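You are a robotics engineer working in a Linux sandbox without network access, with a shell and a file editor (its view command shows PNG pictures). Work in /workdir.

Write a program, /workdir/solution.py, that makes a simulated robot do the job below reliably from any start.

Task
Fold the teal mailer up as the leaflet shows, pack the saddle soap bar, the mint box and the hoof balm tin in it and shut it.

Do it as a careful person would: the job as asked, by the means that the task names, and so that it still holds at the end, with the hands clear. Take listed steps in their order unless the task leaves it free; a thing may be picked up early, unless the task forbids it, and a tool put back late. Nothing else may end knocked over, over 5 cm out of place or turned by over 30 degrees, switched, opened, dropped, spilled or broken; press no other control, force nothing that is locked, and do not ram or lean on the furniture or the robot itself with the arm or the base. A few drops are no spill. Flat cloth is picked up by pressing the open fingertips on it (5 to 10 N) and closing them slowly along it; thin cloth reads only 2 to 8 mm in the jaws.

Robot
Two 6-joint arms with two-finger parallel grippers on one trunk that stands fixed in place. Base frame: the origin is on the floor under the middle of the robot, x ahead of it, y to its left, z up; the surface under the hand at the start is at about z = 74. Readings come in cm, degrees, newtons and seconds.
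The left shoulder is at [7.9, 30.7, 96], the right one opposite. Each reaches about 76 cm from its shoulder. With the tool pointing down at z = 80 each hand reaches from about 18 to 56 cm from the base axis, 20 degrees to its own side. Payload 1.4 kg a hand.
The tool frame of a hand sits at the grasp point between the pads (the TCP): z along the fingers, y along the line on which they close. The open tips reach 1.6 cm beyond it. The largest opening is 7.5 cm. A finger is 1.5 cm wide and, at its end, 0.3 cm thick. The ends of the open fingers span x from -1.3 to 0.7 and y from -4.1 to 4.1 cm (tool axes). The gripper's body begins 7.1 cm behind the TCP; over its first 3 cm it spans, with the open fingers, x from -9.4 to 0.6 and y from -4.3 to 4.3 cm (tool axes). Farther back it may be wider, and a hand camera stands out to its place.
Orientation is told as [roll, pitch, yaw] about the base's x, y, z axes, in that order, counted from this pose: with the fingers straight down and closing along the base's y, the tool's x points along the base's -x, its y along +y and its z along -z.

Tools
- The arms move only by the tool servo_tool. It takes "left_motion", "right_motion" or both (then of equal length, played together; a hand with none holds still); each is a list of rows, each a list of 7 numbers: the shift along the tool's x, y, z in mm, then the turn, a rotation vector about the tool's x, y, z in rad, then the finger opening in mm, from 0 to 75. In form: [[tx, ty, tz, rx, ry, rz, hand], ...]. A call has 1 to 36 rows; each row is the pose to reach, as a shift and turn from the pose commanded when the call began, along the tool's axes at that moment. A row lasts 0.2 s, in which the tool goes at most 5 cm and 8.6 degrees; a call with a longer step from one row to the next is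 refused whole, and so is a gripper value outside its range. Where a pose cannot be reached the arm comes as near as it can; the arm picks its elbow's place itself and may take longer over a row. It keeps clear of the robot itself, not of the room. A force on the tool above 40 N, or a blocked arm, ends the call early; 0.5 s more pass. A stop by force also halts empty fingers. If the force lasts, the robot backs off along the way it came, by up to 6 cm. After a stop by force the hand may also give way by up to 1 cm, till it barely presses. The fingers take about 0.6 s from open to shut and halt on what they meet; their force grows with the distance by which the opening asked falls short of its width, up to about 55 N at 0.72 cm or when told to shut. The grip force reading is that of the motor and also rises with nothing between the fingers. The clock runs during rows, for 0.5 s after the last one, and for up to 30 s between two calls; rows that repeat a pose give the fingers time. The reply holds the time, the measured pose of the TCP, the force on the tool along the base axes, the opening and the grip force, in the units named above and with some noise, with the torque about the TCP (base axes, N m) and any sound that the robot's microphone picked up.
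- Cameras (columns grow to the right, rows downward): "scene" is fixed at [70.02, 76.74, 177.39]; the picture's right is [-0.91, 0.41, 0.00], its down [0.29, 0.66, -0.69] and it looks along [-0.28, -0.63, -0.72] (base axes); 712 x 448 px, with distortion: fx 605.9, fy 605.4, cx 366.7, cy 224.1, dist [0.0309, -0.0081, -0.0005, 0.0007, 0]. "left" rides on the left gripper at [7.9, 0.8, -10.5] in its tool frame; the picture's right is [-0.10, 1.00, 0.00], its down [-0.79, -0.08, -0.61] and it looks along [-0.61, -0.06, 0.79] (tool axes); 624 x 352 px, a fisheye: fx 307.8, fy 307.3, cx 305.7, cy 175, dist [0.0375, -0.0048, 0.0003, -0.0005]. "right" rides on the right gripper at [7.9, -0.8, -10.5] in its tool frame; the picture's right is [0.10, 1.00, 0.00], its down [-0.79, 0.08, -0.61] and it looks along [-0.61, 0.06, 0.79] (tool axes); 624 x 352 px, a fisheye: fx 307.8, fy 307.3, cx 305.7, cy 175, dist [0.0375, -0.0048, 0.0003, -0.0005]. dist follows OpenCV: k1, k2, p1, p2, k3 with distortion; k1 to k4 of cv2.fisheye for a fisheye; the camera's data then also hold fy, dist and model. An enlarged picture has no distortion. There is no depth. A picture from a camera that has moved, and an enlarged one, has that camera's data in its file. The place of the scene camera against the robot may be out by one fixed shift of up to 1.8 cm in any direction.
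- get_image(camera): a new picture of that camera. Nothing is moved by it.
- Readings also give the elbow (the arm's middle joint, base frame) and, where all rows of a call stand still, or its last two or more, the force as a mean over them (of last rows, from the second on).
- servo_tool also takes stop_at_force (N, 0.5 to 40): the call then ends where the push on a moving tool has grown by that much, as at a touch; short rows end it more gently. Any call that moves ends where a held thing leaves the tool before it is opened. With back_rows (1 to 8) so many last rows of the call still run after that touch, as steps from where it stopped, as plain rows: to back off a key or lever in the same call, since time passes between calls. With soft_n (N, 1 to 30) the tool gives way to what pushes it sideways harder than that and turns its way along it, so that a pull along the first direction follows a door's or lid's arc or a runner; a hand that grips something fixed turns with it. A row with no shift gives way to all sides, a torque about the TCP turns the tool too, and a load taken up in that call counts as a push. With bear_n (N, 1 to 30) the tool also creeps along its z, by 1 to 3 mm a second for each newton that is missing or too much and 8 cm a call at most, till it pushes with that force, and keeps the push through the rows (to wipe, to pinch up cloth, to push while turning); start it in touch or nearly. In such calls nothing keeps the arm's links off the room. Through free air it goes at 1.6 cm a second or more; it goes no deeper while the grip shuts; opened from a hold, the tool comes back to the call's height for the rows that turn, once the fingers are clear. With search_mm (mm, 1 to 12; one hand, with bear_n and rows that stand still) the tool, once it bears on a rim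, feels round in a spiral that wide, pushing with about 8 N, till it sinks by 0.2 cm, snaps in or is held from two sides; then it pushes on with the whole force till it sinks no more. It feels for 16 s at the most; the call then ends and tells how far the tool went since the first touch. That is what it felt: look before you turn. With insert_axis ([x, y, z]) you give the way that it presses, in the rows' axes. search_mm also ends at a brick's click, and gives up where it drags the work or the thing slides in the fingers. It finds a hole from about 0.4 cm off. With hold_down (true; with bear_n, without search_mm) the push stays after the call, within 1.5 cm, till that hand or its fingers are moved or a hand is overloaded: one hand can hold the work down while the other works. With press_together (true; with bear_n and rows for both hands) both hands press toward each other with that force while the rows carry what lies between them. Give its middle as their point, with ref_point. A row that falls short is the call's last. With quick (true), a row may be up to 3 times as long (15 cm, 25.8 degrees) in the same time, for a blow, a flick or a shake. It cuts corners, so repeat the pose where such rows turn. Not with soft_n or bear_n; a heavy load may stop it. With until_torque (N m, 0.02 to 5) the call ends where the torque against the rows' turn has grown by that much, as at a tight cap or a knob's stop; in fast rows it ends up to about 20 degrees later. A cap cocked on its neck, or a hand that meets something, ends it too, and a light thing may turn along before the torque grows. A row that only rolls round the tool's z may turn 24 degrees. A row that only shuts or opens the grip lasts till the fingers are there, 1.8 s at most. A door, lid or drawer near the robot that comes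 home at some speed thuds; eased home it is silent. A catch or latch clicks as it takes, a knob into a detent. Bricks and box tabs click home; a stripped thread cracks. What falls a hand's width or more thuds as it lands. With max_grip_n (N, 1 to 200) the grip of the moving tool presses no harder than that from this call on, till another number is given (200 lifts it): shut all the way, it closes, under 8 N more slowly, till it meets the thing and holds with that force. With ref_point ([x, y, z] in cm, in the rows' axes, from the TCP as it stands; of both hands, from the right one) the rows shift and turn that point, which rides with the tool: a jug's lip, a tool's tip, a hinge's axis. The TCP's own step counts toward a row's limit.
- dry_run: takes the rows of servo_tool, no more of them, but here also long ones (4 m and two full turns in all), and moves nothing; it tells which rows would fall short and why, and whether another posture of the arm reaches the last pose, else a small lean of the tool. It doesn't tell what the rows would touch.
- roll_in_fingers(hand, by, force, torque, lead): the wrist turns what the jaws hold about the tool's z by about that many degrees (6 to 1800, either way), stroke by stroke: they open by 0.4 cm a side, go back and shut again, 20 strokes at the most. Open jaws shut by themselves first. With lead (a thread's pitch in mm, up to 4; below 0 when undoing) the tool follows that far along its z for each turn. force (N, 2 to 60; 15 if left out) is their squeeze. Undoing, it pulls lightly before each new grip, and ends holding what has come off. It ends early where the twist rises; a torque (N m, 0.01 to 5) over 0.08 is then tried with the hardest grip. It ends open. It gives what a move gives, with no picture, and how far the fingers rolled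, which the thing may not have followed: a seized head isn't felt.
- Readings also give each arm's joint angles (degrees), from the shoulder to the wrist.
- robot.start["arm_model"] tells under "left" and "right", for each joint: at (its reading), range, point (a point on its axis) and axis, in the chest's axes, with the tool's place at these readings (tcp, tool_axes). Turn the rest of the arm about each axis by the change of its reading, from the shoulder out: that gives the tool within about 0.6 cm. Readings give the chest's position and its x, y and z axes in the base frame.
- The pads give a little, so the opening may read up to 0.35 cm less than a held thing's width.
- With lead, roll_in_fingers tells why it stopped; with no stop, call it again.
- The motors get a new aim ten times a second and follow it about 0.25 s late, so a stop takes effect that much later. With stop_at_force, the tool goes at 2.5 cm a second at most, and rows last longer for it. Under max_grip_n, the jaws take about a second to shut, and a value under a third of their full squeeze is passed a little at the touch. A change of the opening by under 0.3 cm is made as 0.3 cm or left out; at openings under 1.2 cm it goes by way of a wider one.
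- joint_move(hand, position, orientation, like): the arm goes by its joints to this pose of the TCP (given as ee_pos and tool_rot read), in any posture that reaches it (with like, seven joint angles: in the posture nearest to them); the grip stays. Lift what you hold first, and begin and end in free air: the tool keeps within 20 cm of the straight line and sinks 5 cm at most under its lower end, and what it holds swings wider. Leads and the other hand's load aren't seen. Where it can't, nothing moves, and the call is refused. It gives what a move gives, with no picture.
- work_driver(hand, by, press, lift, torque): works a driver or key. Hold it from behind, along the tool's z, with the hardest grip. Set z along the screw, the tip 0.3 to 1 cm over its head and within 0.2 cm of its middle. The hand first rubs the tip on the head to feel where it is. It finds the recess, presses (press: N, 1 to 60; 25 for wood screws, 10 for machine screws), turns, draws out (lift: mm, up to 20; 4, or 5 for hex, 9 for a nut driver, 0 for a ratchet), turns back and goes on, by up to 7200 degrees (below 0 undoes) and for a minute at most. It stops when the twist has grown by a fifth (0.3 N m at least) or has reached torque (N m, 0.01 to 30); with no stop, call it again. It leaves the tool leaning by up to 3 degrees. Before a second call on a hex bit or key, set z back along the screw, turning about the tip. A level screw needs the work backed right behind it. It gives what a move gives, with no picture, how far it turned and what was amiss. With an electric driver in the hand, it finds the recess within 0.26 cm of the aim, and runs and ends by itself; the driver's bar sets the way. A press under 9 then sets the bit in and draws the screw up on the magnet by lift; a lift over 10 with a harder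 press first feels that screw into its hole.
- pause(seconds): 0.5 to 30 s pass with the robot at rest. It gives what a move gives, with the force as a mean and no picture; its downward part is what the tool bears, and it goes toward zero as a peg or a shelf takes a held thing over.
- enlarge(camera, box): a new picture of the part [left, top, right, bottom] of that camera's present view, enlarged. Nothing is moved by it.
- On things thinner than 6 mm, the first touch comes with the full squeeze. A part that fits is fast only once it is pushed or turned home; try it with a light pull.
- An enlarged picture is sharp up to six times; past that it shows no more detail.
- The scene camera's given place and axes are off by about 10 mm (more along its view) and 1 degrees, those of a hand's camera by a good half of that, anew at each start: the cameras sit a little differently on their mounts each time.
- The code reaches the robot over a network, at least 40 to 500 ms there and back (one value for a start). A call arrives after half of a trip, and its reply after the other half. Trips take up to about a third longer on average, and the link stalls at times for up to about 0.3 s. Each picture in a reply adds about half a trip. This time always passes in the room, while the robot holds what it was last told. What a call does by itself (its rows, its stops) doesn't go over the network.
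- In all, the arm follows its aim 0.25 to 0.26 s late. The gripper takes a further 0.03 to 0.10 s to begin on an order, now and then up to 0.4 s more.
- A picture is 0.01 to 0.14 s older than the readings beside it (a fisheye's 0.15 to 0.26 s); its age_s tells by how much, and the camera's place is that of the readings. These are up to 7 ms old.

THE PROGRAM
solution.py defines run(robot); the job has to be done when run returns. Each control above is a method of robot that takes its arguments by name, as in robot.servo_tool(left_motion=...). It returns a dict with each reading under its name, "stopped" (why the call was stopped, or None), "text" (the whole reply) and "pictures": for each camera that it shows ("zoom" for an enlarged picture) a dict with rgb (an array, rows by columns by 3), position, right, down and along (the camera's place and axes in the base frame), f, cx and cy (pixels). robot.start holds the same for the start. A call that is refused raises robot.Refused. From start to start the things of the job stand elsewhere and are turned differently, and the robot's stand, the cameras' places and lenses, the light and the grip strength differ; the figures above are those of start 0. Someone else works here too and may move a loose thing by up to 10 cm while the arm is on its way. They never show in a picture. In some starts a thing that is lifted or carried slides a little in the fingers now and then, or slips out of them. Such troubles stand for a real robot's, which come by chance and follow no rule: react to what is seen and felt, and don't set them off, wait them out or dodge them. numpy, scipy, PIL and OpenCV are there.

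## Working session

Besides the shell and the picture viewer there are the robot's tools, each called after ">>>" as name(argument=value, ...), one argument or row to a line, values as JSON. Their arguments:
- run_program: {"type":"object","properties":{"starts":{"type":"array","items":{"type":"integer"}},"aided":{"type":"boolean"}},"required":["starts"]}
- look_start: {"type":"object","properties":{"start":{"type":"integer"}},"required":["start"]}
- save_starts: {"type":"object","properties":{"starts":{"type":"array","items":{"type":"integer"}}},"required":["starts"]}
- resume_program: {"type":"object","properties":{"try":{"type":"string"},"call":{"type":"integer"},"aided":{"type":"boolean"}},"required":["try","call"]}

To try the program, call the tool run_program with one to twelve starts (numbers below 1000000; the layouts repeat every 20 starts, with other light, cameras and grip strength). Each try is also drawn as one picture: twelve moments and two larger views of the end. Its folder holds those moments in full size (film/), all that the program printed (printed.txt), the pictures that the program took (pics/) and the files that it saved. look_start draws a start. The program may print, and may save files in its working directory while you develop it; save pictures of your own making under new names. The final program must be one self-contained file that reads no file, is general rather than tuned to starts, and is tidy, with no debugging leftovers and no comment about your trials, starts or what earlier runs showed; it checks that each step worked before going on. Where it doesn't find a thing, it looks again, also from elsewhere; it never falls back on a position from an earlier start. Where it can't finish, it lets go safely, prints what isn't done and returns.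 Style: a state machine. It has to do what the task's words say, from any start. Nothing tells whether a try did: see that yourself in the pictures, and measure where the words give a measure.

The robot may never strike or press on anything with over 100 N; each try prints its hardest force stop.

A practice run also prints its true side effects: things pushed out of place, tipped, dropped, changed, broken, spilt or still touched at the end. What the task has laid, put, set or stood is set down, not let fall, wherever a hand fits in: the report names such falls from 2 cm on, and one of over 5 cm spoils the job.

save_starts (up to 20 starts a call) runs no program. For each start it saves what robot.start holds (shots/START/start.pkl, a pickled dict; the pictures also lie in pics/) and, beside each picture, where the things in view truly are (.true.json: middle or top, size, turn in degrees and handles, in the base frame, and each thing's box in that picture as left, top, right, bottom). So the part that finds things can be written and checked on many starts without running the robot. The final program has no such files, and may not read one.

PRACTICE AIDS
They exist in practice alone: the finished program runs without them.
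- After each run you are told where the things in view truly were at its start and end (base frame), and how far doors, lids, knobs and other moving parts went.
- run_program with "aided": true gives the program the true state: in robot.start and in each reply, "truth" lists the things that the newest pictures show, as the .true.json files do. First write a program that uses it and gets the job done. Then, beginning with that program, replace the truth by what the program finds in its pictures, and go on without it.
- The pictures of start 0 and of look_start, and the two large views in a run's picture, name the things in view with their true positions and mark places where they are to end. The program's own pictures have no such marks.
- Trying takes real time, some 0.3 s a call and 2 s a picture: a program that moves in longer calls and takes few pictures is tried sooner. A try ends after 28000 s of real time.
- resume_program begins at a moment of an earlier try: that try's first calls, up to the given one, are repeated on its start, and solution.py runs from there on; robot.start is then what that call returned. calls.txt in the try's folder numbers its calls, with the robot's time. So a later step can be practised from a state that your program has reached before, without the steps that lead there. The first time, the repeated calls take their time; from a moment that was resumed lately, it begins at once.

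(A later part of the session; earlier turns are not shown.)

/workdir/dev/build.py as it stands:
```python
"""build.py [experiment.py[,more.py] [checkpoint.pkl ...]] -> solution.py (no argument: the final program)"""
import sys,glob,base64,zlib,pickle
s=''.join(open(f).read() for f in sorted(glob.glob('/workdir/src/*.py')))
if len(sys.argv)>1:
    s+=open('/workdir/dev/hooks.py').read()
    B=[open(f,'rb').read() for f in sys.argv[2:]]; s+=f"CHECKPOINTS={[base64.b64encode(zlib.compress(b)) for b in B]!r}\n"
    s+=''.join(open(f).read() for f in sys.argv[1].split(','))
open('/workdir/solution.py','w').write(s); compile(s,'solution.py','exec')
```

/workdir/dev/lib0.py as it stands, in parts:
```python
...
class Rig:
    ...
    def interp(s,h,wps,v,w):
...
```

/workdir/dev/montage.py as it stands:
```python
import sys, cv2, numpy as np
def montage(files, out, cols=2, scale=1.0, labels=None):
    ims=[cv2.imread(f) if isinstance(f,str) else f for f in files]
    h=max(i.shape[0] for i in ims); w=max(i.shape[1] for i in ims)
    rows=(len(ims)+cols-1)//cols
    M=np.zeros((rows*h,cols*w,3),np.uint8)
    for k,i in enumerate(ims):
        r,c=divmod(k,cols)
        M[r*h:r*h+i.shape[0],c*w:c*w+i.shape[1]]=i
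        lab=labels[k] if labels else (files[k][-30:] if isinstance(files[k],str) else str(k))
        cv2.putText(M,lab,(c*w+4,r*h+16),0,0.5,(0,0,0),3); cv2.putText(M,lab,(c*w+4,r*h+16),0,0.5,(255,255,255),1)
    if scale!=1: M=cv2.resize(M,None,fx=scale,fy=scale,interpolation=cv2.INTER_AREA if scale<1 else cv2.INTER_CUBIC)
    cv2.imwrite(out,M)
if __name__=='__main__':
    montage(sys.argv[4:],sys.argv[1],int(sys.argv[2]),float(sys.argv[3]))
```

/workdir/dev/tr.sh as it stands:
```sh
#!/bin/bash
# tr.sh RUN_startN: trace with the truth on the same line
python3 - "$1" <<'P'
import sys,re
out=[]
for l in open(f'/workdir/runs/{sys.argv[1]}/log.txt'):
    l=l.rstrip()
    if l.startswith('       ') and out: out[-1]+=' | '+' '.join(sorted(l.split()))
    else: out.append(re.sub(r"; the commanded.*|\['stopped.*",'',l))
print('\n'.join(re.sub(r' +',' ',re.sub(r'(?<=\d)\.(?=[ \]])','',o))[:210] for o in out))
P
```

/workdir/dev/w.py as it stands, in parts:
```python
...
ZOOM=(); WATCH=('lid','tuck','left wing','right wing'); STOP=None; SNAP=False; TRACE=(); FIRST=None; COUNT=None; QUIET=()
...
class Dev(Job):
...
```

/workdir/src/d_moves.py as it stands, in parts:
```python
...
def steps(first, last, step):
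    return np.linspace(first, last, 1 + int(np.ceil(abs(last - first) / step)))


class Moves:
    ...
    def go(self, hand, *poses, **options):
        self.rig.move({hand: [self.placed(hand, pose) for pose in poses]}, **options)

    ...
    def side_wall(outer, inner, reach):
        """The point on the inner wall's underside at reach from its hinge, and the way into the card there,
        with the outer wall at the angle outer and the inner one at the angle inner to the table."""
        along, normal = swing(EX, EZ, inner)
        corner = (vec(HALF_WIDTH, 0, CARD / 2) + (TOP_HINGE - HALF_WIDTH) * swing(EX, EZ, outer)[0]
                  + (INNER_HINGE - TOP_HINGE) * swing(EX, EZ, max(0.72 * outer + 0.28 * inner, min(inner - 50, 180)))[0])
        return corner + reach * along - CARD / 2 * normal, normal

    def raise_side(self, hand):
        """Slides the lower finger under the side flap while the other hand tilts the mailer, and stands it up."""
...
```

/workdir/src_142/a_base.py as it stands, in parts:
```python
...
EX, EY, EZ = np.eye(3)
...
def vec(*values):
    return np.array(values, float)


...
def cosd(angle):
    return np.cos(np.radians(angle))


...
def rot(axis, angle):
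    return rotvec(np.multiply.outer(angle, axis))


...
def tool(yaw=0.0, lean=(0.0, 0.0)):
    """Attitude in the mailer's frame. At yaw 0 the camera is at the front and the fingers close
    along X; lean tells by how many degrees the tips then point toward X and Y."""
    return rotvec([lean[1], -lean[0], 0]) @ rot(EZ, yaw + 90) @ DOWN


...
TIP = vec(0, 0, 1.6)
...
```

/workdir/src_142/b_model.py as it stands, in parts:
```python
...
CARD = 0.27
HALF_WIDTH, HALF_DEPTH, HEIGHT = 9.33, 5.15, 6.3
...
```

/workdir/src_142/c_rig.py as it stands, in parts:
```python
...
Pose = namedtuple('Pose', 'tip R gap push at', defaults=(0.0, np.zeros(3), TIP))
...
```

```bash
cd /workdir && P=runs/143_start122/pics; python3 dev/montage.py view/m.png 2 1.0 $P/294_zoom.png $P/296_zoom.png $P/298_zoom.png $P/302_zoom.png; dev/tr.sh 143_start116 | awk '/^293 t/,0' | head -60 | cut -c1-230
```

```text
293 t763 side right
side right
 299 raise_side r tip=[22.5 -0.3 7.6] e=[ 0.1 -0.3 -0.4] dR=[-1 -1 0] g=7.49 | M(37.7,-6.4,74.2,-88) back=90 front=90 lbe=93 lfe=96 lo=0 lt=-0 rbe=94 rfe=90 ri=-0 ro=0 rt=0
 301 raise_side r tip=[22.5 0.1 4 ] e=[0.1 0.1 0.1] dR=[-0 0 -0] g=7.49 | M(37.7,-6.4,74.2,-88) back=90 front=90 lbe=93 lfe=96 lo=0 lt=-0 rbe=94 rfe=90 ri=-0 ro=0 rt=0
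 303 tilt l tip=[ 4.3 -5.4 2.2] e=[ 0.1 0 -0 ] dR=[-0 0 -0] g=0.21 | M(37.7,-6.1,74.9,-89) back=90 front=90 lbe=93 lfe=96 lo=5 lt=-0 rbe=94 rfe=90 ri=-0 ro=0 rt=0
 305 raise_side r tip=[17.3 -0.1 3.9] e=[-0.1 -0.1 -0.1] dR=[-0 -0 -0] g=7.49 | M(37.7,-6.1,74.9,-89) back=90 front=90 lbe=93 lfe=96 lo=5 lt=-0 rbe=94 rfe=90 ri=-0 ro=0 rt=0
 307 raise_side l tip=[ 4 -5.2 1.6] e=[ 0 0.2 -0.2] dR=[ 1 1 -0] g=0.21 | M(37.9,-6.7,74.2,-89) back=90 front=89 lbe=93 lfe=96 lo=1 lt=-0 rbe=94 rfe=90 ri=3 ro=7 rt=3
 309 raise_side r tip=[ 7.5 0 13.2] e=[-0.1 0 0.1] dR=[-0 0 0] g=7.49 | M(37.9,-6.7,74.2,-89) back=90 front=89 lbe=93 lfe=96 lo=1 rbe=94 rfe=90 ri=6 ro=90 rt=7
 311 raise_side r tip=[ 6.7 -0.1 12.8] e=[-0 -0.1 -0 ] dR=[-1 0 -0] g=7.46 | M(37.9,-6.7,74.1,-89) back=90 front=89 lbe=93 lfe=96 lo=1 rbe=94 rfe=90 ri=12 ro=90 rt=17
 313 raise_side r tip=[22.2 0.6 10.4] e=[ 0.3 0.6 -0.2] dR=[ 1 -0 -1] g=7.49 | M(37.9,-6.7,74.2,-89) back=90 front=89 lbe=93 lfe=96 lo=1 lt=-0 rfe=90 ri=1 ro=46 rt=4
 315 roll_side r tip=[21.9 -0.2 5.5] e=[-0.1 -0.2 -0.2] dR=[-1 -0 -0] g=3.35 | M(37.9,-6.7,74.2,-89) back=90 front=89 lbe=93 lfe=96 lo=1 lt=-0 rbe=94 rfe=90 ri=1 ro=46 rt=4
 317 roll_side r tip=[ 9.3 -0.3 7.9] e=[-0.3 -0.3 0.1] dR=[-0 0 0] g=3.35 | M(37.9,-6.7,74.2,-89) back=90 front=89 lbe=93 lfe=96 lo=1 rbe=94 rfe=90 ri=8 ro=90 rt=13
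 319 roll_side r tip=[ 8.3 -0 6.4] e=[-0.1 -0 2 ] dR=[-1 2 -0] g=2.34 | M(38.0,-6.7,74.1,-89) back=89 front=89 lbe=93 lfe=96 lo=1 rbe=98 rfe=98 ri=11 ro=91 rt=66
 323 lock_side r tip=[7.5 1.4 5.5] e=[-0.8 1.4 2.5] dR=[ 4 -0 1] g=4.03 | M(39.0,-5.8,75.4,-87) back=89 front=88 li=0 lt=-0 rbe=92 rfe=90 ri=37 ro=87 rt=89
 325 lock_side r tip=[11.3 1.2 4 ] e=[1.7 1.2 1.8] dR=[ 3 -5 -0] g=2.08 | M(39.3,-8.0,80.4,-88) back=89 front=87 li=0 lt=-0 rbe=90 rfe=90 ri=109 ro=90 rt=69
 327 lock_side r tip=[12.1 1.1 3.2] e=[3.1 1.1 1.3] dR=[ 3 -7 -2] g=1.64 | M(39.4,-9.4,81.7,-89) back=88 front=87 lbe=93 lfe=96 rbe=90 rfe=90 ri=117 ro=90 rt=62
 saw a0.87 M(39.7,0.6,-101) front=87 back=86 lid=-50 lfe=94 lbe=95 li=3 rfe=80 rbe=88 rw=9 ro=51 rt=51 ri=65 | [ 0 -0.29 0.19]
335 t846 shift
shift
 saw a0.84 M(36.4,-6.1,-89) front=87 back=85 lid=-51 lfe=97 lbe=94 li=3 rfe=81 rbe=90 rw=9 ro=51 rt=61 ri=54 | [-0.07 -0.28 -0.43] rfe-7 rt+13 ri-12
348 t887 side right
side right
 354 lift_side r tip=[17 -2.5 7.1] e=[-0.1 -0.5 -0.2] dR=[-1 -0 1] g=6.01 | M(36.7,-5.3,74.2,-88) back=83 front=90 lbe=92 lfe=95 lo=0 lt=-0 rbe=89 rfe=88 ri=66 ro=51 rt=49
 356 lift_side r tip=[11.9 -0.2 4.9] e=[-0.1 -0.2 -0 ] dR=[-1 -0 0] g=6.01 | M(36.7,-5.3,74.2,-88) back=83 front=90 lbe=92 lfe=95 lo=0 rbe=89 rfe=88 ri=66 ro=51 rt=49
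 358 lift_side r tip=[7.2 0 6.8] e=[-0.1 0 0.2] dR=[-0 0 0] g=6.01 | M(36.7,-5.3,74.2,-88) back=83 front=90 lbe=92 lfe=95 lo=0 rbe=90 rfe=90 ri=66 ro=90 rt=49
 360 roll_side r tip=[8.3 0.2 5.7] e=[-0.1 0.2 0.2] dR=[1 0 0] g=2.57 | M(36.8,-5.2,74.2,-87) back=83 front=90 lbe=92 lfe=95 lo=0 rbe=90 rfe=90 ri=66 ro=87 rt=49
 362 roll_side r tip=[ 8.6 -0 4.1] e=[ 0.2 -0 -0.3] dR=[-0 -1 -0] g=2.34 | M(36.8,-5.2,74.1,-87) back=84 front=90 lbe=92 lfe=95 lo=0 rbe=89 rfe=89 ri=90 ro=88 rt=64
 364 palm_side r tip=[8.6 2.2 2.2] e=[-0.4 -0.5 -0.3] dR=[-1 0 1] g=1.85 | M(36.8,-5.2,74.2,-87) back=84 front=90 lbe=92 lfe=95 lo=0 rbe=89 rfe=89 ri=99 ro=89 rt=72
 366 palm_side r tip=[8.5 2.7 1.3] e=[-0.4 -0.1 0.2] dR=[1 0 1] g=1.61 | M(36.8,-5.2,74.1,-87) back=84 front=90 lbe=92 lfe=95 lo=0 rbe=89 rfe=89 ri=104 ro=90 rt=71
 368 palm_side r tip=[8.8 2.7 1.3] e=[-0.2 -0 0.2] dR=[ 1 -0 1] g=0.91 | M(36.8,-5.2,74.1,-87) back=84 front=90 lbe=92 lfe=95 lo=0 rbe=90 rfe=90 ri=109 ro=90 rt=71
 370 palm_side r tip=[8.8 2.5 1.1] e=[-0.2 -0.2 -0 ] dR=[ 0 -1 1] g=0.91 | M(36.8,-5.2,74.1,-87) back=84 front=90 lbe=92 lfe=95 lo=0 rbe=90 rfe=90 ri=104 ro=90 rt=76
 ! 372 None ['heard: click']
 372 palm_side r tip=[9 2.4 0.6] e=[ 0 -0.4 -0.5] dR=[-1 -1 1] g=0.91 | M(36.8,-5.2,74.1,-87) back=88 front=90 lbe=92 lfe=95 lo=0 rbe=90 rfe=90 ri=97 ro=90 rt=83
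 saw a0.83 M(36.7,-5.9,-88) front=90 back=89 lid=-50 lfe=98 lbe=95 li=3 rfe=90 rbe=90 rw=9 ro=90 rt=90 ri=90 | [-0.08 -0.24 -0.4 ] rt+6 ri-5
378 t950 side left
side left
 384 raise_side l tip=[22.4 -0.9 7.2] e=[-0 -0.9 -0.8] dR=[-3 1 -0] g=7.49 | M(36.6,-5.3,74.2,-88) back=88 front=90 lfe=95 li=0 lo=0 lt=-0 rbe=89 rfe=90 ri=95 ro=90 rt=84
 386 raise_side l tip=[22.4 0.1 3.9] e=[ 0 0.1 -0 ] dR=[-1 -0 0] g=7.49 | M(36.6,-5.3,74.2,-88) back=88 front=90 lfe=95 li=0 lo=0 lt=-0 rbe=89 rfe=90 ri=95 ro=90 rt=84
 388 tilt r tip=[ 4.4 -5.6 2.2] e=[ 0.2 -0.2 -0.1] dR=[-0 -1 0] g=0.21 | M(36.4,-5.3,75.2,-87) back=88 front=90 lfe=95 li=0 lo=0 lt=-0 rbe=89 rfe=90 ri=95 ro=90 rt=84
 390 raise_side l tip=[17.4 -0.3 3.8] e=[-0 -0.3 -0.2] dR=[-1 -0 0] g=7.49 | M(36.4,-5.2,75.2,-87) front=90 lbe=92 lfe=95 li=0 lo=0 lt=-0 rbe=89 rfe=89 ri=95 ro=90 rt=84
 392 raise_side r tip=[ 4.2 -5.8 1.4] e=[ 0.2 -0.4 -0.4] dR=[-1 -1 0] g=0.21 | M(36.4,-4.9,74.2,-87) front=90 lbe=92 lfe=95 li=2 lo=6 lt=3 rbe=89 rfe=89 ri=95 ro=90 rt=84
 394 raise_side l tip=[ 7.6 0.2 13.1] e=[-0.1 0.2 0.1] dR=[-0 -0 0] g=7.49 | M(36.4,-4.9,74.1,-87) front=90 lbe=92 li=8 lo=90 lt=10 rbe=89 rfe=89 ri=95 ro=90 rt=84
 396 raise_side l tip=[ 6.9 0.3 12.7] e=[ 0.2 0.3 -0.1] dR=[-0 0 1] g=7.49 | M(36.4,-4.9,74.1,-87) front=90 lbe=92 li=12 lo=90 lt=21 rbe=89 rfe=89 ri=95 ro=90 rt=84
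 398 raise_side l tip=[22 0.9 10.7] e=[0.1 0.9 0.2] dR=[1 0 1] g=7.49 | M(36.4,-4.9,74.1,-87) back=88 front=90 lfe=95 li=1 lo=47 lt=7 rbe=89 rfe=89 ri=95 ro=90 rt=84
 400 roll_side l tip=[22 0.1 5.7] e=[-0 0.1 -0.1] dR=[-0 -0 0] g=3.35 | M(36.4,-4.9,74.2,-87) back=88 front=90 lfe=95 li=1 lo=47 lt=7 rbe=89 rfe=89 ri=95 ro=90 rt=84
 402 roll_side l tip=[ 9.3 -0.3 7.7] e=[-0.3 -0.3 -0 ] dR=[-0 -0 -1] g=3.35 | M(36.4,-4.9,74.1,-87) front=90 lbe=92 lfe=95 li=10 lo=90 lt=20 rbe=89 rfe=89 ri=95 ro=90 rt=84
 404 roll_side l tip=[8.3 0.4 6.7] e=[-0.1 0.4 2.3] dR=[ 1 -1 -0] g=2.37 | M(36.6,-5.3,74.1,-88) front=90 lbe=102 lfe=102 li=11 lo=91 lt=67 rbe=89 rfe=90 ri=95 ro=90 rt=84
 408 lock_side l tip=[5.8 2.1 6.1] e=[-2.5 2.1 3.2] dR=[ 5 -5 -1] g=3.98 | M(37.9,-7.3,74.2,-90) back=88 front=90 lbe=93 lfe=95 li=16 lo=87 lt=94 ri=95 rt=84
 410 lock_side l tip=[9.5 1.8 4.8] e=[-0.1 1.8 2.6] dR=[ 4 0 -0] g=2.37 | M(37.9,-5.7,79.5,-89) back=88 front=90 lbe=89 lfe=89 li=64 lo=89 lt=97 ri=95 rt=84
 ! 412 stopped in row 5 (left hand): the held thing left the tool
 413 lock_side l tip=[10.2 1.8 2.4] e=[1.2 1.8 0.6] dR=[4 2 1] g=0.86 | M(37.0,-3.3,83.1,-101) back=88 front=90 lbe=89 lfe=89 li=98 lo=89 lt=74 ri=95 rt=84
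 saw a0.87 M(36.5,-16.6,-92) front=90 back=90 lid=-49 lfe=85 lbe=87 lw=16 lo=51 lt=67 li=42 rfe=90 rbe=90 rw=8 ro=90 rt=90 ri=90 | [-0.32 -0.15 0.07] lt+15 li-15 rt+6 ri-5
421 t1031 shift
shift
 saw a0.80 M(36.3,-6.2,-91) front=89 back=90 lid=-49 lfe=75 lbe=84 lw=16 lo=52 lt=71 li=36 rfe=90 rbe=90 rw=8 ro=90 rt=90 ri=90 | [-0.09 -0.18 -0.7 ] lfe-14 lt+19 li-20 rt+6 ri-5
434 t1070 side left
side left
 440 lift_side l tip=[17.2 -3.6 6.3] e=[ 0.1 -1.5 -1 ] dR=[-3 2 -1] g=6.03 | M(36.4,-5.6,74.2,-90) back=89 front=90 lfe=89 li=56 lo=51 lt=52 rbe=89 rfe=90 ri=95 ro=90 rt=84
 442 lift_side l tip=[11.9 -0 5 ] e=[-0.1 -0 0 ] dR=[-1 0 0] g=6.03 | M(36.4,-5.6,74.2,-90) front=90 lbe=89 lfe=89 li=56 lo=51 lt=52 rbe=89 rfe=90 ri=95 ro=90 rt=84
 444 lift_side l tip=[7.4 0.5 6.9] e=[0.1 0.5 0.2] dR=[1 0 0] g=6.03 | M(36.4,-5.6,74.2,-90) front=90 lbe=90 lfe=90 li=56 lo=90 lt=52 rfe=89 ri=95 ro=90 rt=84
```

View /workdir/view/m.png

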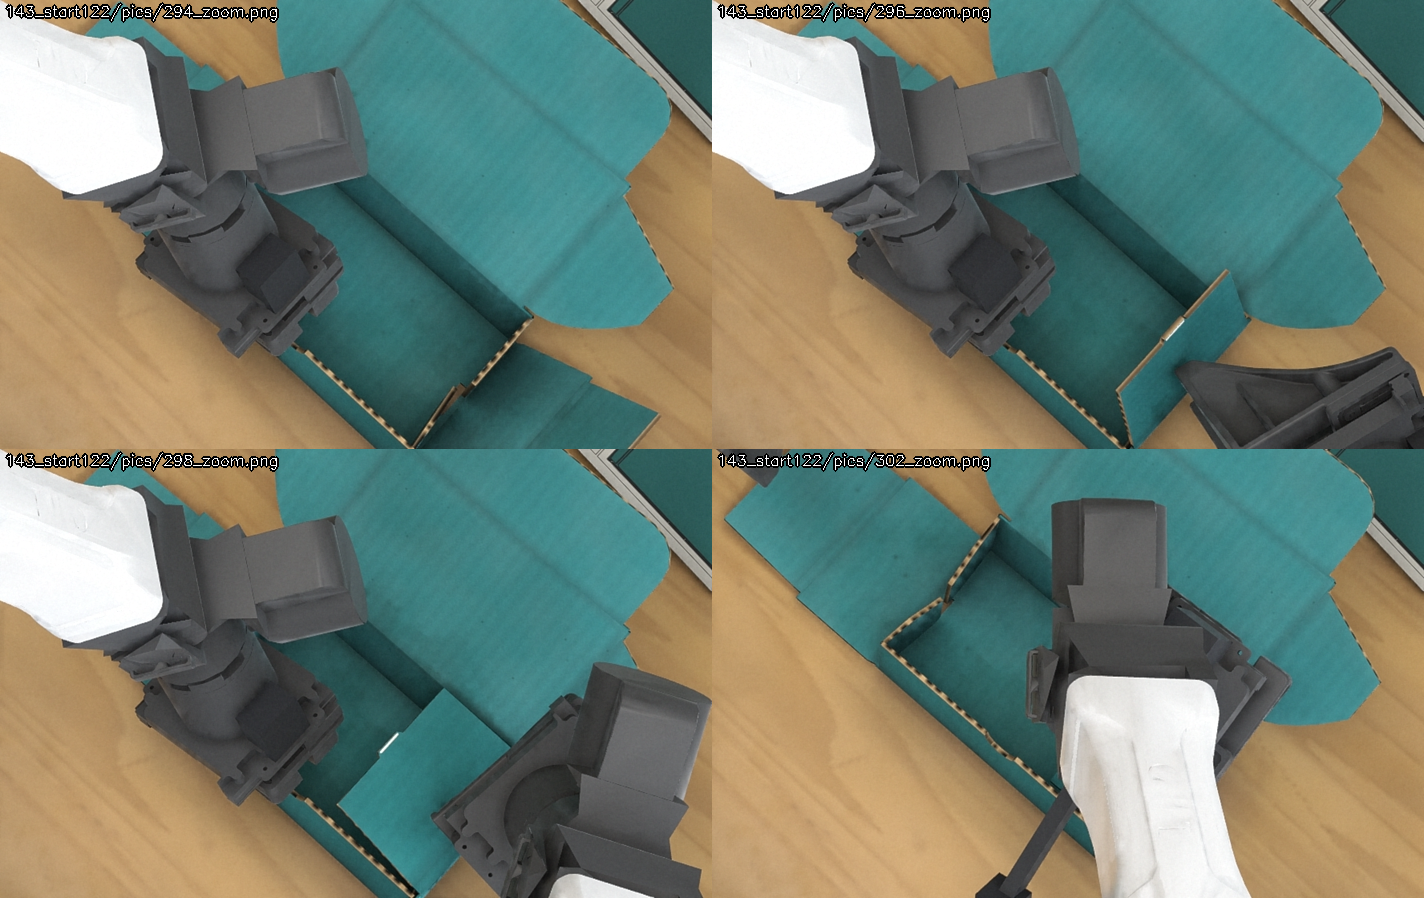

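```bash
cd /workdir && sed -n 1,110p src/b_model.py
```

```text
# ---------------------------------------------------------------- the mailer

CARD = 0.27
HALF_WIDTH, HALF_DEPTH, HEIGHT = 9.33, 5.15, 6.3
EAR_HINGE, EAR_END = 8.99, 13.58
WING_HINGE, WING_END = 8.21, 13.5
FRONT_END, LID_HINGE, TUCK_HINGE, TUCK_END = 11.39, 11.44, 21.48, 27.12
TOP_HINGE, INNER_HINGE, INNER_END = 15.63, 16.3, 22.23
LID_LENGTH = TUCK_HINGE - LID_HINGE

Panel = namedtuple('Panel', 'parent pivot axis outline')


def mailer_panels():
    """The blank's panels, parents first, with their outlines as they lie flat."""
    panels = {}

    def add(name, parent, pivot, axis, outline):
        panels[name] = Panel(parent, vec(*pivot, CARD / 2), vec(*axis, 0), np.array(outline, float))

    def both(half):
        return half + [(-x, y) for x, y in half[::-1]]

    add('base', None, (0, 0), (1, 0), both([(HALF_WIDTH, -HALF_DEPTH), (HALF_WIDTH, HALF_DEPTH)]))
    add('front', 'base', (0, -HALF_DEPTH), (-1, 0),
        both([(0.3, -10.34), (0.8, -10.6), (1.12, -FRONT_END), (EAR_HINGE, -FRONT_END), (EAR_HINGE, -HALF_DEPTH)]))
    add('back', 'base', (0, HALF_DEPTH), (1, 0), both([(EAR_HINGE, HALF_DEPTH), (EAR_HINGE, LID_HINGE)]))
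    add('lid', 'back', (0, LID_HINGE), (1, 0), both([(WING_HINGE, LID_HINGE), (WING_HINGE, TUCK_HINGE)]))
    add('tuck', 'lid', (0, TUCK_HINGE), (1, 0),
        both([(7.68, TUCK_HINGE), (7.68, 24.9), (7.52, 25.75), (7.0, 26.52), (6.28, 26.98), (5.5, TUCK_END)]))
    ear = [(EAR_HINGE, 5.5), (13.2, 5.5), (EAR_END, 5.88), (EAR_END, 9.62), (11.15, 11.04), (EAR_HINGE, 11.18)]
    flaps = [
        ('front ear', 'front', EAR_HINGE, [(x, -y) for x, y in ear[::-1]]),
        ('back ear', 'back', EAR_HINGE, ear),
        ('wing', 'lid', WING_HINGE, [(WING_HINGE, 11.78), (9.43, 12.02), (10.68, 12.72), (11.78, 13.7),
                                     (12.8, 14.95), (WING_END, 16), (WING_END, 18.8), (WING_HINGE, 20.78)]),
        ('outer', 'base', HALF_WIDTH, [(HALF_WIDTH, -HALF_DEPTH), (9.8, -5.28), (TOP_HINGE, -5.28),
                                       (TOP_HINGE, 5.28), (9.8, 5.28), (HALF_WIDTH, HALF_DEPTH)]),
        ('top', '{} outer', TOP_HINGE, [(TOP_HINGE, -4.86), (INNER_HINGE, -4.83),
                                        (INNER_HINGE, 4.83), (TOP_HINGE, 4.86)]),
        ('inner', '{} top', INNER_HINGE, [(INNER_HINGE, -4.83), (INNER_END, -4.5),
                                          (INNER_END, 4.5), (INNER_HINGE, 4.83)])]
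    for hand, side in SIDE.items():
        for name, parent, hinge, outline in flaps:
            add(f'{hand} {name}', parent.format(hand), (side * hinge, 0), (0, -side),
                [(side * x, y) for x, y in outline[::side]])
    return panels


PANELS = mailer_panels()
NAMES = list(PANELS)
PLACE, CREASES = ['x', 'y', 'yaw'], NAMES[1:]
CHART_SCALE, CHART_HALF = 40, 30


def panel_chart():
    """A raster of the flat blank that holds each panel's number, and -1 beside the card."""
    chart = np.full((2 * CHART_HALF * CHART_SCALE,) * 2, -1, np.int16)
    for number, panel in reversed(list(enumerate(PANELS.values()))):
        cv2.fillPoly(chart, [np.round((panel.outline + CHART_HALF) * CHART_SCALE).astype(np.int32)], number)
    return chart


CHART = panel_chart()


def panel_at(points):
    cell = np.clip((points[..., :2] + CHART_HALF) * CHART_SCALE + 0.5, 0, len(CHART) - 1).astype(int)
    return CHART[cell[..., 1], cell[..., 0]]


def rim_samples(step=0.45):
    """Points on both faces along all panels' rims: panel number, place on the flat blank, direction."""
    rows = []
    for number, panel in enumerate(PANELS.values()):
        for a, b in zip(panel.outline, np.roll(panel.outline, -1, 0)):
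            count = int(np.linalg.norm(b - a) / step)
            rows += [(number, *(a + (b - a) * (i + 0.5) / count), z, *unit(b - a), 0)
                     for i in range(count) for z in (0, CARD)]
    rows = np.array(rows)
    rows = rows[(np.abs(rows[:, 1]) < INNER_END - 0.1) | (np.abs(rows[:, 2]) > 1.3)]      # the tabs are white
    return rows[:, 0].astype(int), rows[:, 1:4], rows[:, 4:]


RIM_PANEL, RIM_POINT, RIM_DIRECTION = rim_samples()


class Mailer:
    """The mailer's place on the table (x, y, yaw) and the angle of each crease."""

    def __init__(self, values):
        self.values = {**dict.fromkeys(CREASES, 0.0), **values}
        self.R, self.origin = rot(EZ, self['yaw']), vec(self['x'], self['y'], TABLE)
        frames = {'base': (self.R, self.origin)}
        for name, fold in zip(CREASES, rotvec([PANELS[name].axis * self[name] for name in CREASES])):
            (R, t), pivot = frames[PANELS[name].parent], PANELS[name].pivot
            frames[name] = R @ fold, t + R @ (pivot - fold @ pivot)
        self.turns, self.shifts = (np.array(part) for part in zip(*frames.values()))

    def __getitem__(self, key):
        return self.values[key]

    def but(self, changes):
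        return Mailer({**self.values, **changes})

    def toward(self, goal, part=1.0):
        """The mailer as it is folded, so far on its way to the goal's place."""
        return self.but({key: self[key] + part * wrap(goal[key] - self[key]) for key in PLACE})

    def near(self, other, distance, angle):
```

```bash
cd /workdir && for r in runs/14[0-3]_start* runs/13[89]_start* runs/12[3-5]_start*; do [ -f $r/log.txt ] && dev/tr.sh ${r#runs/} | grep -E "^ [0-9]+ roll_side" | awk -v r=${r#runs/} '{print r, $0}' ; done | grep -E "tip=\[ ?[789]\." | cut -c1-215 | sed 's/dR=\[[^]]*\] //; s/M([^)]*) //' | awk '{print}' | tail -90
```

```text
140_start100  308 roll_side l tip=[ 9.3 -0.4 7.7] e=[-0.3 -0.4 -0 ] g=3.44 | lbe=90 li=6 lo=90 lt=8 rbe=97 ro=1 rt=0
140_start100  311 roll_side l tip=[ 8.2 -0.1 6.3] e=[-0.2 -0.1 1.9] g=2.20 | lbe=90 li=19 lo=90 lt=73 rbe=97 ro=1 rt=0
140_start100  362 roll_side l tip=[ 8.7 -0 5.9] e=[ 0.3 -0 -0.7] g=3.44 | lbe=89 li=8 lo=87 lt=56 rbe=91 ro=0 rt=0
140_start100  364 roll_side l tip=[ 8.5 -0 6.3] e=[ 0.1 -0 1.9] g=2.28 | lbe=89 li=13 lo=88 lt=79 rbe=91 ro=0 rt=0
140_start110  255 roll_side r tip=[ 9.5 -0.1 7.8] e=[-0.1 -0.1 0.1] g=3.45 | lbe=91 lo=1 lt=0 rbe=90 ri=10 ro=90 rt=13
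140_start110  257 roll_side r tip=[8.5 0.2 5.2] e=[0.1 0.2 0.8] g=2.18 | lbe=91 lo=1 lt=0 rbe=90 ri=30 ro=90 rt=100
140_start110  304 roll_side l tip=[ 9.5 -0.4 7.7] e=[-0.1 -0.4 -0.1] g=3.35 | front=90 lbe=91 li=8 lo=90 lt=10 rbe=90 ri=99 ro=90 rt=80
140_start110  306 roll_side l tip=[ 8.5 -0.1 4.5] e=[ 0.1 -0.1 0.1] g=2.24 | front=90 lbe=91 li=47 lo=89 lt=98 rbe=90 ri=99 ro=90 rt=80
140_start113  248 roll_side r tip=[ 9.4 -0.5 7.7] e=[-0.2 -0.5 -0.1] g=3.43 | lbe=96 lo=1 lt=0 rbe=90 ri=5 ro=90 rt=6
140_start113  308 roll_side r tip=[ 9.5 -0.5 7.7] e=[-0.1 -0.5 -0.1] g=3.43 | lbe=94 lo=1 lt=1 rbe=90 ri=4 ro=90 rt=6
140_start113  310 roll_side r tip=[9.1 0 6 ] e=[0.7 0 1.6] g=2.39 | back=91 lbe=100 lo=1 lt=1 rbe=108 ri=2 ro=91 rt=98
140_start113  378 roll_side r tip=[ 8.8 -0.1 6.2] e=[ 0.3 -0.1 -0.2] g=3.59 | lbe=92 lo=1 lt=1 rbe=89 ri=2 ro=83 rt=64
140_start63  278 roll_side r tip=[ 9.4 -0 8 ] e=[-0.3 -0 0.3] g=3.46 | lbe=92 lo=1 lt=0 rbe=93 ri=8 ro=90 rt=10
140_start63  280 roll_side r tip=[8.3 0.1 5 ] e=[-0.1 0.1 0.6] g=2.16 | lbe=92 lo=1 lt=0 rbe=93 ri=37 ro=90 rt=100
140_start63  339 roll_side l tip=[ 9.6 -0 7.8] e=[-0 -0 0] g=3.38 | front=90 lbe=95 li=8 lo=91 lt=11 rbe=89 ri=93 ro=90 rt=86
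140_start63  341 roll_side l tip=[8.3 0.3 5.3] e=[-0.1 0.3 0.9] g=2.16 | front=90 lbe=96 li=29 lo=91 lt=99 rbe=89 ri=93 ro=90 rt=86
140_start76  319 roll_side r tip=[ 9.3 -0.3 7.8] e=[-0.3 -0.3 0 ] g=3.41 | back=92 lbe=100 lo=1 lt=0 rbe=92 ri=7 ro=90 rt=9
140_start76  321 roll_side r tip=[ 8.5 -0.3 5.9] e=[ 0.1 -0.3 1.5] g=2.40 | back=92 lbe=104 lo=1 lt=0 rbe=92 ri=12 ro=88 rt=81
140_start76  372 roll_side r tip=[8.9 0 6.1] e=[ 0.4 0 -0.4] g=3.63 | lbe=92 lo=0 lt=0 rbe=91 ri=10 ro=82 rt=56
140_start76  374 roll_side r tip=[ 8.8 -0.1 6 ] e=[ 0.4 -0.1 1.6] g=2.38 | lbe=92 lo=0 lt=0 rbe=91 ri=14 ro=85 rt=82
140_start80  333 roll_side l tip=[ 9.4 -0.3 7.9] e=[-0.2 -0.3 0.1] g=3.39 | lbe=90 li=8 lo=90 lt=10 rbe=94 ro=1 rt=0
140_start80  335 roll_side l tip=[ 8.3 -0.1 5.8] e=[-0.1 -0.1 1.4] g=2.38 | lbe=90 li=58 lo=90 lt=69 rbe=94 ro=1 rt=0
140_start80  373 roll_side l tip=[8.2 0.2 6.1] e=[-0.2 0.2 0.4] g=2.72 | lbe=90 li=68 lo=90 lt=36 rbe=92 ro=0 rt=0
140_start80  375 roll_side l tip=[8.2 0.4 4.5] e=[-0.2 0.4 0.1] g=2.18 | lbe=91 li=98 lo=90 lt=52 rbe=92 ro=0 rt=0
140_start80  415 roll_side l tip=[8.3 0.1 5.9] e=[-0.1 0.1 0.2] g=2.66 | lbe=90 li=68 lo=84 lt=40 rbe=95 ro=0 rt=0
140_start80  418 roll_side l tip=[8.3 0.2 5.3] e=[-0.1 0.2 0.8] g=2.21 | lbe=89 li=109 lo=85 lt=27 rbe=95 ro=0 rt=0
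140_start80  472 roll_side l tip=[ 8.4 -0 5.8] e=[ 0 -0 0.2] g=2.66 | lbe=90 li=71 lo=89 lt=35 rbe=91 ro=1 rt=0
140_start80  474 roll_side l tip=[8.6 0 4.2] e=[ 0.2 0 -0.3] g=2.35 | back=91 lbe=90 li=101 lo=90 lt=54 rbe=91 ro=1 rt=0
140_start83  256 roll_side r tip=[ 9.4 -0.4 7.6] e=[-0.2 -0.4 -0.1] g=3.42 | lbe=93 lo=1 lt=0 rbe=90 ri=8 ro=90 rt=11
140_start83  258 roll_side r tip=[8.4 0 4.8] e=[-0 0 0.4] g=2.24 | lbe=93 lo=1 lt=0 rbe=90 ri=73 ro=90 rt=71
140_start83  297 roll_side r tip=[8.2 0.2 6 ] e=[-0.2 0.2 0.4] g=2.64 | lbe=93 lo=0 lt=0 rbe=90 ri=65 ro=90 rt=46
140_start83  299 roll_side r tip=[8.3 0.1 4.4] e=[-0.1 0.1 -0 ] g=2.38 | lbe=93 lo=0 lt=0 rbe=90 ri=93 ro=90 rt=61
140_start83  352 roll_side r tip=[8.5 0.1 5.7] e=[0.1 0.1 0.1] g=1.74 | lbe=95 lo=1 lt=0 rbe=89 ri=86 ro=86 rt=52
140_start83  354 roll_side r tip=[8.2 0.2 4.6] e=[-0.2 0.2 0.2] g=2.16 | lbe=95 lo=1 lt=0 rbe=89 ri=101 ro=88 rt=48
140_start83  408 roll_side r tip=[8.3 0.2 5.9] e=[-0.1 0.2 0.3] g=2.44 | lbe=93 lo=1 lt=0 rbe=90 ri=76 ro=90 rt=42
140_start83  410 roll_side r tip=[ 8.4 -0.1 4.2] e=[ 0 -0.1 -0.3] g=2.16 | lbe=92 lo=1 lt=0 rbe=90 ri=96 ro=90 rt=60
140_start96  284 roll_side r tip=[ 9.4 -0.3 7.7] e=[-0.2 -0.3 -0 ] g=3.39 | lbe=98 lo=1 lt=0 rbe=91 ri=6 ro=90 rt=8
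140_start96  286 roll_side r tip=[ 8.5 -0.2 5.9] e=[ 0.1 -0.2 1.5] g=2.34 | back=92 lbe=100 lo=1 lt=0 rbe=91 ri=14 ro=88 rt=80
140_start96  337 roll_side r tip=[ 8.8 -0.1 6.1] e=[ 0.3 -0.1 -0.2] g=3.20 | lbe=91 lo=1 lt=-0 rbe=90 ri=24 ro=84 rt=49
140_start96  340 roll_side r tip=[8.6 0.1 5.2] e=[0.2 0.1 0.8] g=2.18 | lbe=91 lo=1 lt=-0 rbe=89 ri=76 ro=85 rt=58
140_start96  388 roll_side l tip=[ 9.4 -0.5 7.6] e=[-0.2 -0.5 -0.2] g=3.43
140_start96  390 roll_side l tip=[8.9 0.1 4.7] e=[0.5 0.1 0.3] g=2.15
141_start113  269 roll_side r tip=[ 9.5 -0.3 7.5] e=[-0.1 -0.3 -0.2] g=3.35 | back=90 front=90 lbe=100 lo=1 rbe=90 ri=8 ro=90 rt=11
141_start113  271 roll_side r tip=[8.4 0.2 5.2] e=[0 0.2 0.8] g=2.21 | back=90 front=90 lbe=100 lo=1 rbe=91 ri=28 ro=90 rt=100
141_start113  318 roll_side l tip=[ 9.6 -0.3 7.6] e=[ 0 -0.3 -0.2] g=3.43 | front=90 lbe=100 li=6 lo=91 lt=8 rbe=90 ri=98 ro=90 rt=82
141_start113  320 roll_side l tip=[ 8.4 -0.1 4.9] e=[-0 -0.1 0.5] g=2.29 | front=90 lbe=97 li=34 lo=90 lt=99 rbe=90 ri=98 ro=90 rt=82
143_start116  317 roll_side r tip=[ 9.3 -0.3 7.9] e=[-0.3 -0.3 0.1] g=3.35 | back=90 front=89 lbe=93 lfe=96 lo=1 rbe=94 rfe=90 ri=8 ro=90 rt=13
143_start116  319 roll_side r tip=[ 8.3 -0 6.4] e=[-0.1 -0 2 ] g=2.34 | back=89 front=89 lbe=93 lfe=96 lo=1 rbe=98 rfe=98 ri=11 ro=91 rt=66
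143_start116  360 roll_side r tip=[8.3 0.2 5.7] e=[-0.1 0.2 0.2] g=2.57 | back=83 front=90 lbe=92 lfe=95 lo=0 rbe=90 rfe=90 ri=66 ro=87 rt=49
143_start116  362 roll_side r tip=[ 8.6 -0 4.1] e=[ 0.2 -0 -0.3] g=2.34 | back=84 front=90 lbe=92 lfe=95 lo=0 rbe=89 rfe=89 ri=90 ro=88 rt=64
143_start116  402 roll_side l tip=[ 9.3 -0.3 7.7] e=[-0.3 -0.3 -0 ] g=3.35 | front=90 lbe=92 lfe=95 li=10 lo=90 lt=20 rbe=89 rfe=89 ri=95 ro=90 rt=84
143_start116  404 roll_side l tip=[8.3 0.4 6.7] e=[-0.1 0.4 2.3] g=2.37 | front=90 lbe=102 lfe=102 li=11 lo=91 lt=67 rbe=89 rfe=90 ri=95 ro=90 rt=84
143_start116  446 roll_side l tip=[8.5 0.3 5.7] e=[0.1 0.3 0 ] g=2.73 | front=90 lbe=90 lfe=90 li=56 lo=89 lt=52 rbe=89 rfe=89 ri=95 ro=90 rt=84
143_start116  449 roll_side l tip=[ 8.6 -0.2 3.9] e=[ 0.3 -0.2 -0.5] g=2.26 | front=89 lbe=89 lfe=89 li=79 lo=88 lt=75 rbe=89 rfe=89 ri=95 ro=90 rt=84
143_start117  265 roll_side r tip=[ 9.4 -0.3 7.7] e=[-0.2 -0.3 -0.1] g=3.38 | back=89 front=90 lbe=99 lfe=97 lo=1 rbe=90 rfe=96 ri=9 ro=90 rt=12
143_start117  267 roll_side r tip=[8.4 0.3 5.1] e=[0 0.3 0.7] g=2.26 | back=89 front=90 lbe=99 lfe=97 lo=1 rbe=91 rfe=95 ri=30 ro=90 rt=100
143_start117  314 roll_side l tip=[ 9.6 -0.2 7.8] e=[-0.1 -0.2 0.1] g=3.38 | front=90 lbe=99 lfe=97 li=8 lo=91 lt=11 rbe=90 rfe=90 ri=99 ro=90 rt=80
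143_start117  316 roll_side l tip=[8.4 0.1 5.1] e=[-0 0.1 0.7] g=2.26 | front=90 lbe=96 lfe=97 li=32 lo=91 lt=99 rbe=90 rfe=90 ri=99 ro=90 rt=80
143_start122  249 roll_side r tip=[ 9.4 -0.5 7.8] e=[-0.2 -0.5 0.1] g=3.38 | back=90 front=89 lbe=94 lfe=97 lo=1 rbe=90 rfe=96 ri=7 ro=90 rt=15
143_start122  251 roll_side r tip=[ 8.5 -0.2 6.7] e=[ 0.1 -0.2 2.2] g=2.17 | back=90 front=89 lbe=94 lfe=97 lo=1 rbe=104 rfe=105 ri=10 ro=91 rt=67
143_start127  215 roll_side r tip=[ 9.3 -0.6 7.7] e=[-0.3 -0.6 -0 ] g=3.35 | back=89 front=90 lbe=100 lfe=95 lo=1 rbe=91 rfe=97 ri=9 ro=90 rt=16
143_start127  217 roll_side r tip=[ 8.6 -0 5.1] e=[ 0.2 -0 0.6] g=2.17 | back=89 front=90 lbe=100 lfe=95 lo=1 rbe=95 rfe=97 ri=32 ro=90 rt=100
143_start127  279 roll_side l tip=[ 9.5 -0.3 7.8] e=[-0.1 -0.3 0.1] g=3.42 | front=90 lbe=99 lfe=95 li=9 lo=91 lt=12 rbe=89 rfe=89 ri=92 ro=90 rt=87
143_start127  281 roll_side l tip=[8.6 0.1 5.1] e=[0.2 0.1 0.7] g=2.10 | front=90 lbe=96 lfe=96 li=33 lo=90 lt=99 rbe=89 rfe=89 ri=92 ro=90 rt=87
138_start83  245 roll_side r tip=[ 9.3 -0.2 7.9] e=[-0.3 -0.2 0.2] g=3.38 | back=79 lbe=98 lo=1 rbe=91 ri=8 ro=90 rt=13
138_start83  247 roll_side r tip=[8.6 0.2 4.7] e=[0.2 0.2 0.3] g=2.18 | back=80 lbe=98 lo=1 rbe=90 ri=84 ro=90 rt=64
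139_start83  245 roll_side r tip=[ 9.3 -0.5 7.7] e=[-0.3 -0.5 -0.1] g=3.40 | back=90 lbe=101 lo=1 lt=0 rbe=90 ri=4 ro=90 rt=6
139_start83  247 roll_side r tip=[ 7.9 -0.1 5.2] e=[-0.5 -0.1 0.7] g=2.26 | back=90 lbe=101 lo=1 lt=0 rbe=90 ri=28 ro=90 rt=100
123_start59  247 roll_side l tip=[ 9.3 -0.6 7.7] e=[-0.3 -0.6 -0 ] g=3.36 | front=90 lbe=92 lfe=99 li=20 lo=86 lt=14
123_start59  249 roll_side l tip=[ 8.2 -0.3 4.6] e=[-0.2 -0.3 0.2] g=2.27 | front=90 lbe=93 lfe=95 li=40 lo=90 lt=98
124_start61  266 roll_side r tip=[ 9.5 -0.3 7.7] e=[-0.2 -0.3 -0 ] g=3.43 | back=66 front=90 rbe=91 rfe=100 ri=8 ro=91 rt=10
124_start61  269 roll_side r tip=[8.4 0.2 4.8] e=[0 0.2 0.4] g=2.08 | back=66 front=90 rbe=93 rfe=99 ri=78 ro=90 rt=69
125_start61  286 roll_side r tip=[8.2 0.4 5.7] e=[-0.2 0.4 0.4] g=2.40 | back=81 front=90 rbe=91 rfe=91 ri=78 ro=88 rt=47
125_start61  289 roll_side r tip=[ 8.7 -0.3 3.9] e=[ 0.3 -0.3 -0.6] g=2.40 | back=81 front=90 rbe=89 rfe=91 ri=102 ro=89 rt=58
```

```bash
cd /workdir && cat > dev/o.py <<'E'
TRACE=('roll_side','lock_side','palm_side'); QUIET=('clasp','pinch','tilt','raise_side'); SNAP='zr'; ZOOM=((8,0,5),7); WATCH=('back','front','right outer','right top','right inner','right back ear','right front ear')
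STOP=('pack',); COUNT=1
def roll_side(self, hand):
    def pose(outer, inner, load=1.0, away=0.0):
        place = self.side_wall(outer, inner, np.interp(inner, (130, 170, 215, 240), (2.2, 1.5, 1.5, 2.3)))[0]
        lean = min((270 - inner) / 2, 60)
        gap = (HALF_WIDTH + CARD / 2 - place[0]) / cosd(lean) if inner >= 150 else 3.4
        push = vec(np.interp(inner, (85, 115, 150, 180), (-1.3, -3.3, -1.8, 0.7)), 0,
                   np.interp(inner, (100, 120, 155, 225, 245), (0, -1.7, -5.5, -6, 0)))
        return Pose(place + away * EX, rot(EY, lean) @ tool(0, (0, 20)), gap, load * push, TIP + gap / 2 * EY)
    global SNAP
    SNAP=False
    self.raise_side(hand)
    self.go(hand, pose(48, 60, 0, 6), rest=1)
    self.go(hand, pose(48, 60, 0), pose(70, 85), pose(89, 110), speed=1.2, rest=2)
    SNAP='zr'
    A=list(steps(118, 235, 8))
    for k in range(0,16,2):
        print('  inner',A[k+1])
        self.go(hand, *(pose(90, inner) for inner in A[k:k+2]), speed=0.6, turn=4, rest=1)
    raise SystemExit
Dev.roll_side=roll_side
E
python3 dev/build.py dev/w.py,dev/o.py runs/143_start122/ck_225.pkl && sed -n 220,228p runs/143_start122/calls.txt | cut -c1-120
```

```text
220 609.3 s servo_tool
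221 612.1 s servo_tool
222 616.8 s servo_tool
223 620.7 s servo_tool
224 621.0 s get_image
225 621.4 s get_image
226 631.5 s servo_tool
227 633.9 s servo_tool
228 637.5 s servo_tool
```

>>> resume_program(
  try="143_start122",
  call=225,
  aided=true,
)

```text
start 122: the program ran to its end; ended at 680 s after 39 calls; force stops 0; side effects: prize box front is still touched; prize box right side is still touched; prize box right inner is still touched; picture: runs/144_start122/film.png
truly, at the start (base frame, cm): teal mailer middle [34.2, 9.2, 74.1], turned -88.0 degrees; saddle soap bar middle [41.1, 51.0, 74.9], turned 147.0 degrees; teal mailer inside top [34.6, 9.2, 74.3], turned -88.0 degrees; mint box middle [48.9, 35.1, 74.8], turned 125.0 degrees; hoof balm tin middle [42.7, -18.8, 74.9], turned -44.0 degrees; teal mailer right front ear middle [26.5, -2.4, 74.1], turned to -0.0 degrees (shut 90.0, open 0.0); teal mailer right outer wall middle [34.7, -3.3, 74.1], turned to -0.0 degrees (shut 90.0, open 0.0); teal mailer left inner wall middle [33.5, 28.5, 74.1], turned to -0.0 degrees (shut 90.0, open 0.0); teal mailer right wall top middle [34.8, -6.8, 74.1], turned to -0.0 degrees (shut 90.0, open 0.0); teal mailer front wall middle [26.0, 8.8, 74.1], turned to 0.0 degrees (shut 90.0, open 0.0); teal mailer left wall top middle [33.6, 25.1, 74.1], turned to -0.0 degrees (shut 90.0, open 0.0); teal mailer right inner wall middle [35.0, -10.2, 74.1], turned to -0.0 degrees (shut 90.0, open 0.0); teal mailer left outer wall middle [33.8, 21.6, 74.1], turned to -0.0 degrees (shut 90.0, open 0.0); teal mailer right back ear middle [42.8, -1.8, 74.1], turned to 0.0 degrees (shut 90.0, open 0.0); teal mailer left back ear middle [42.0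, 20.7, 74.1], turned to 0.0 degrees (shut 90.0, open 0.0); teal mailer left front ear middle [25.7, 20.1, 74.1], turned to -0.0 degrees (shut 90.0, open 0.0)
truly, at the end (base frame, cm): teal mailer middle [39.5, -0.5, 74.1], turned -90.0 degrees; saddle soap bar middle [41.1, 51.0, 74.9], turned 147.0 degrees; teal mailer inside top [39.9, -0.5, 74.3], turned -90.0 degrees; mint box middle [48.9, 35.1, 74.8], turned 125.0 degrees; hoof balm tin middle [49.0, -28.1, 74.9], turned -29.0 degrees; teal mailer right wall top middle [39.5, -9.4, 80.6], turned to 67.8 degrees (shut 90.0, open 0.0); teal mailer right inner wall middle [39.5, -6.1, 81.3], turned to 10.0 degrees (shut 90.0, open 0.0); teal mailer left front ear middle [36.6, 8.2, 77.2], turned to 96.9 degrees (shut 90.0, open 0.0); teal mailer front wall middle [34.3, -0.5, 77.3], turned to 89.5 degrees (shut 90.0, open 0.0); teal mailer right outer wall middle [39.5, -9.8, 77.3], turned to 90.7 degrees (shut 90.0, open 0.0); teal mailer right front ear middle [36.5, -9.0, 77.2], turned to 103.1 degrees (shut 90.0, open 0.0); teal mailer right back ear middle [42.5, -9.0, 77.2], turned to 102.8 degrees (shut 90.0, open 0.0); teal mailer left back ear middle [42.5, 8.3, 77.2], turned to 93.9 degrees (shut 90.0, open 0.0); teal mailer left outer wall middle [39.5, 12.0, 74.2], turned to 0.8 degrees (shut 90.0, open 0.0); teal mailer right lid wing middle [48.1, -11.0, 84.1], turned to 8.5 degrees (shut 90.0, open 0.0); teal mailer back wall middle [44.7, -0.5, 77.3], turned to 89.3 degrees (shut 90.0, open 0.0)
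truly, parts that move: teal mailer right front ear turns from 90 (shut) to 0 (open) degrees: -0 at the start, -28.3 to 166.5 on the way, 103.1 at the end; teal mailer right outer wall turns from 90 (shut) to 0 (open) degrees: -0 at the start, -0 to 90.7 on the way, 90.7 at the end; teal mailer left inner wall turns from 90 (shut) to 0 (open) degrees: -0 at the start, -0 to 0.2 on the way, 0.2 at the end; teal mailer right wall top turns from 90 (shut) to 0 (open) degrees: -0 at the start, -0 to 67.8 on the way, 67.8 at the end; teal mailer front wall turns from 90 (shut) to 0 (open) degrees: 0 at the start, 0 to 147.2 on the way, 89.5 at the end; teal mailer left wall top turns from 90 (shut) to 0 (open) degrees: -0 at the start, -0 to 0.4 on the way, 0.4 at the end; teal mailer right inner wall turns from 90 (shut) to 0 (open) degrees: -0 at the start, -0 to 12.3 on the way, 10 at the end; teal mailer left outer wall turns from 90 (shut) to 0 (open) degrees: -0 at the start, -0 to 4.2 on the way, 0.8 at the end
```

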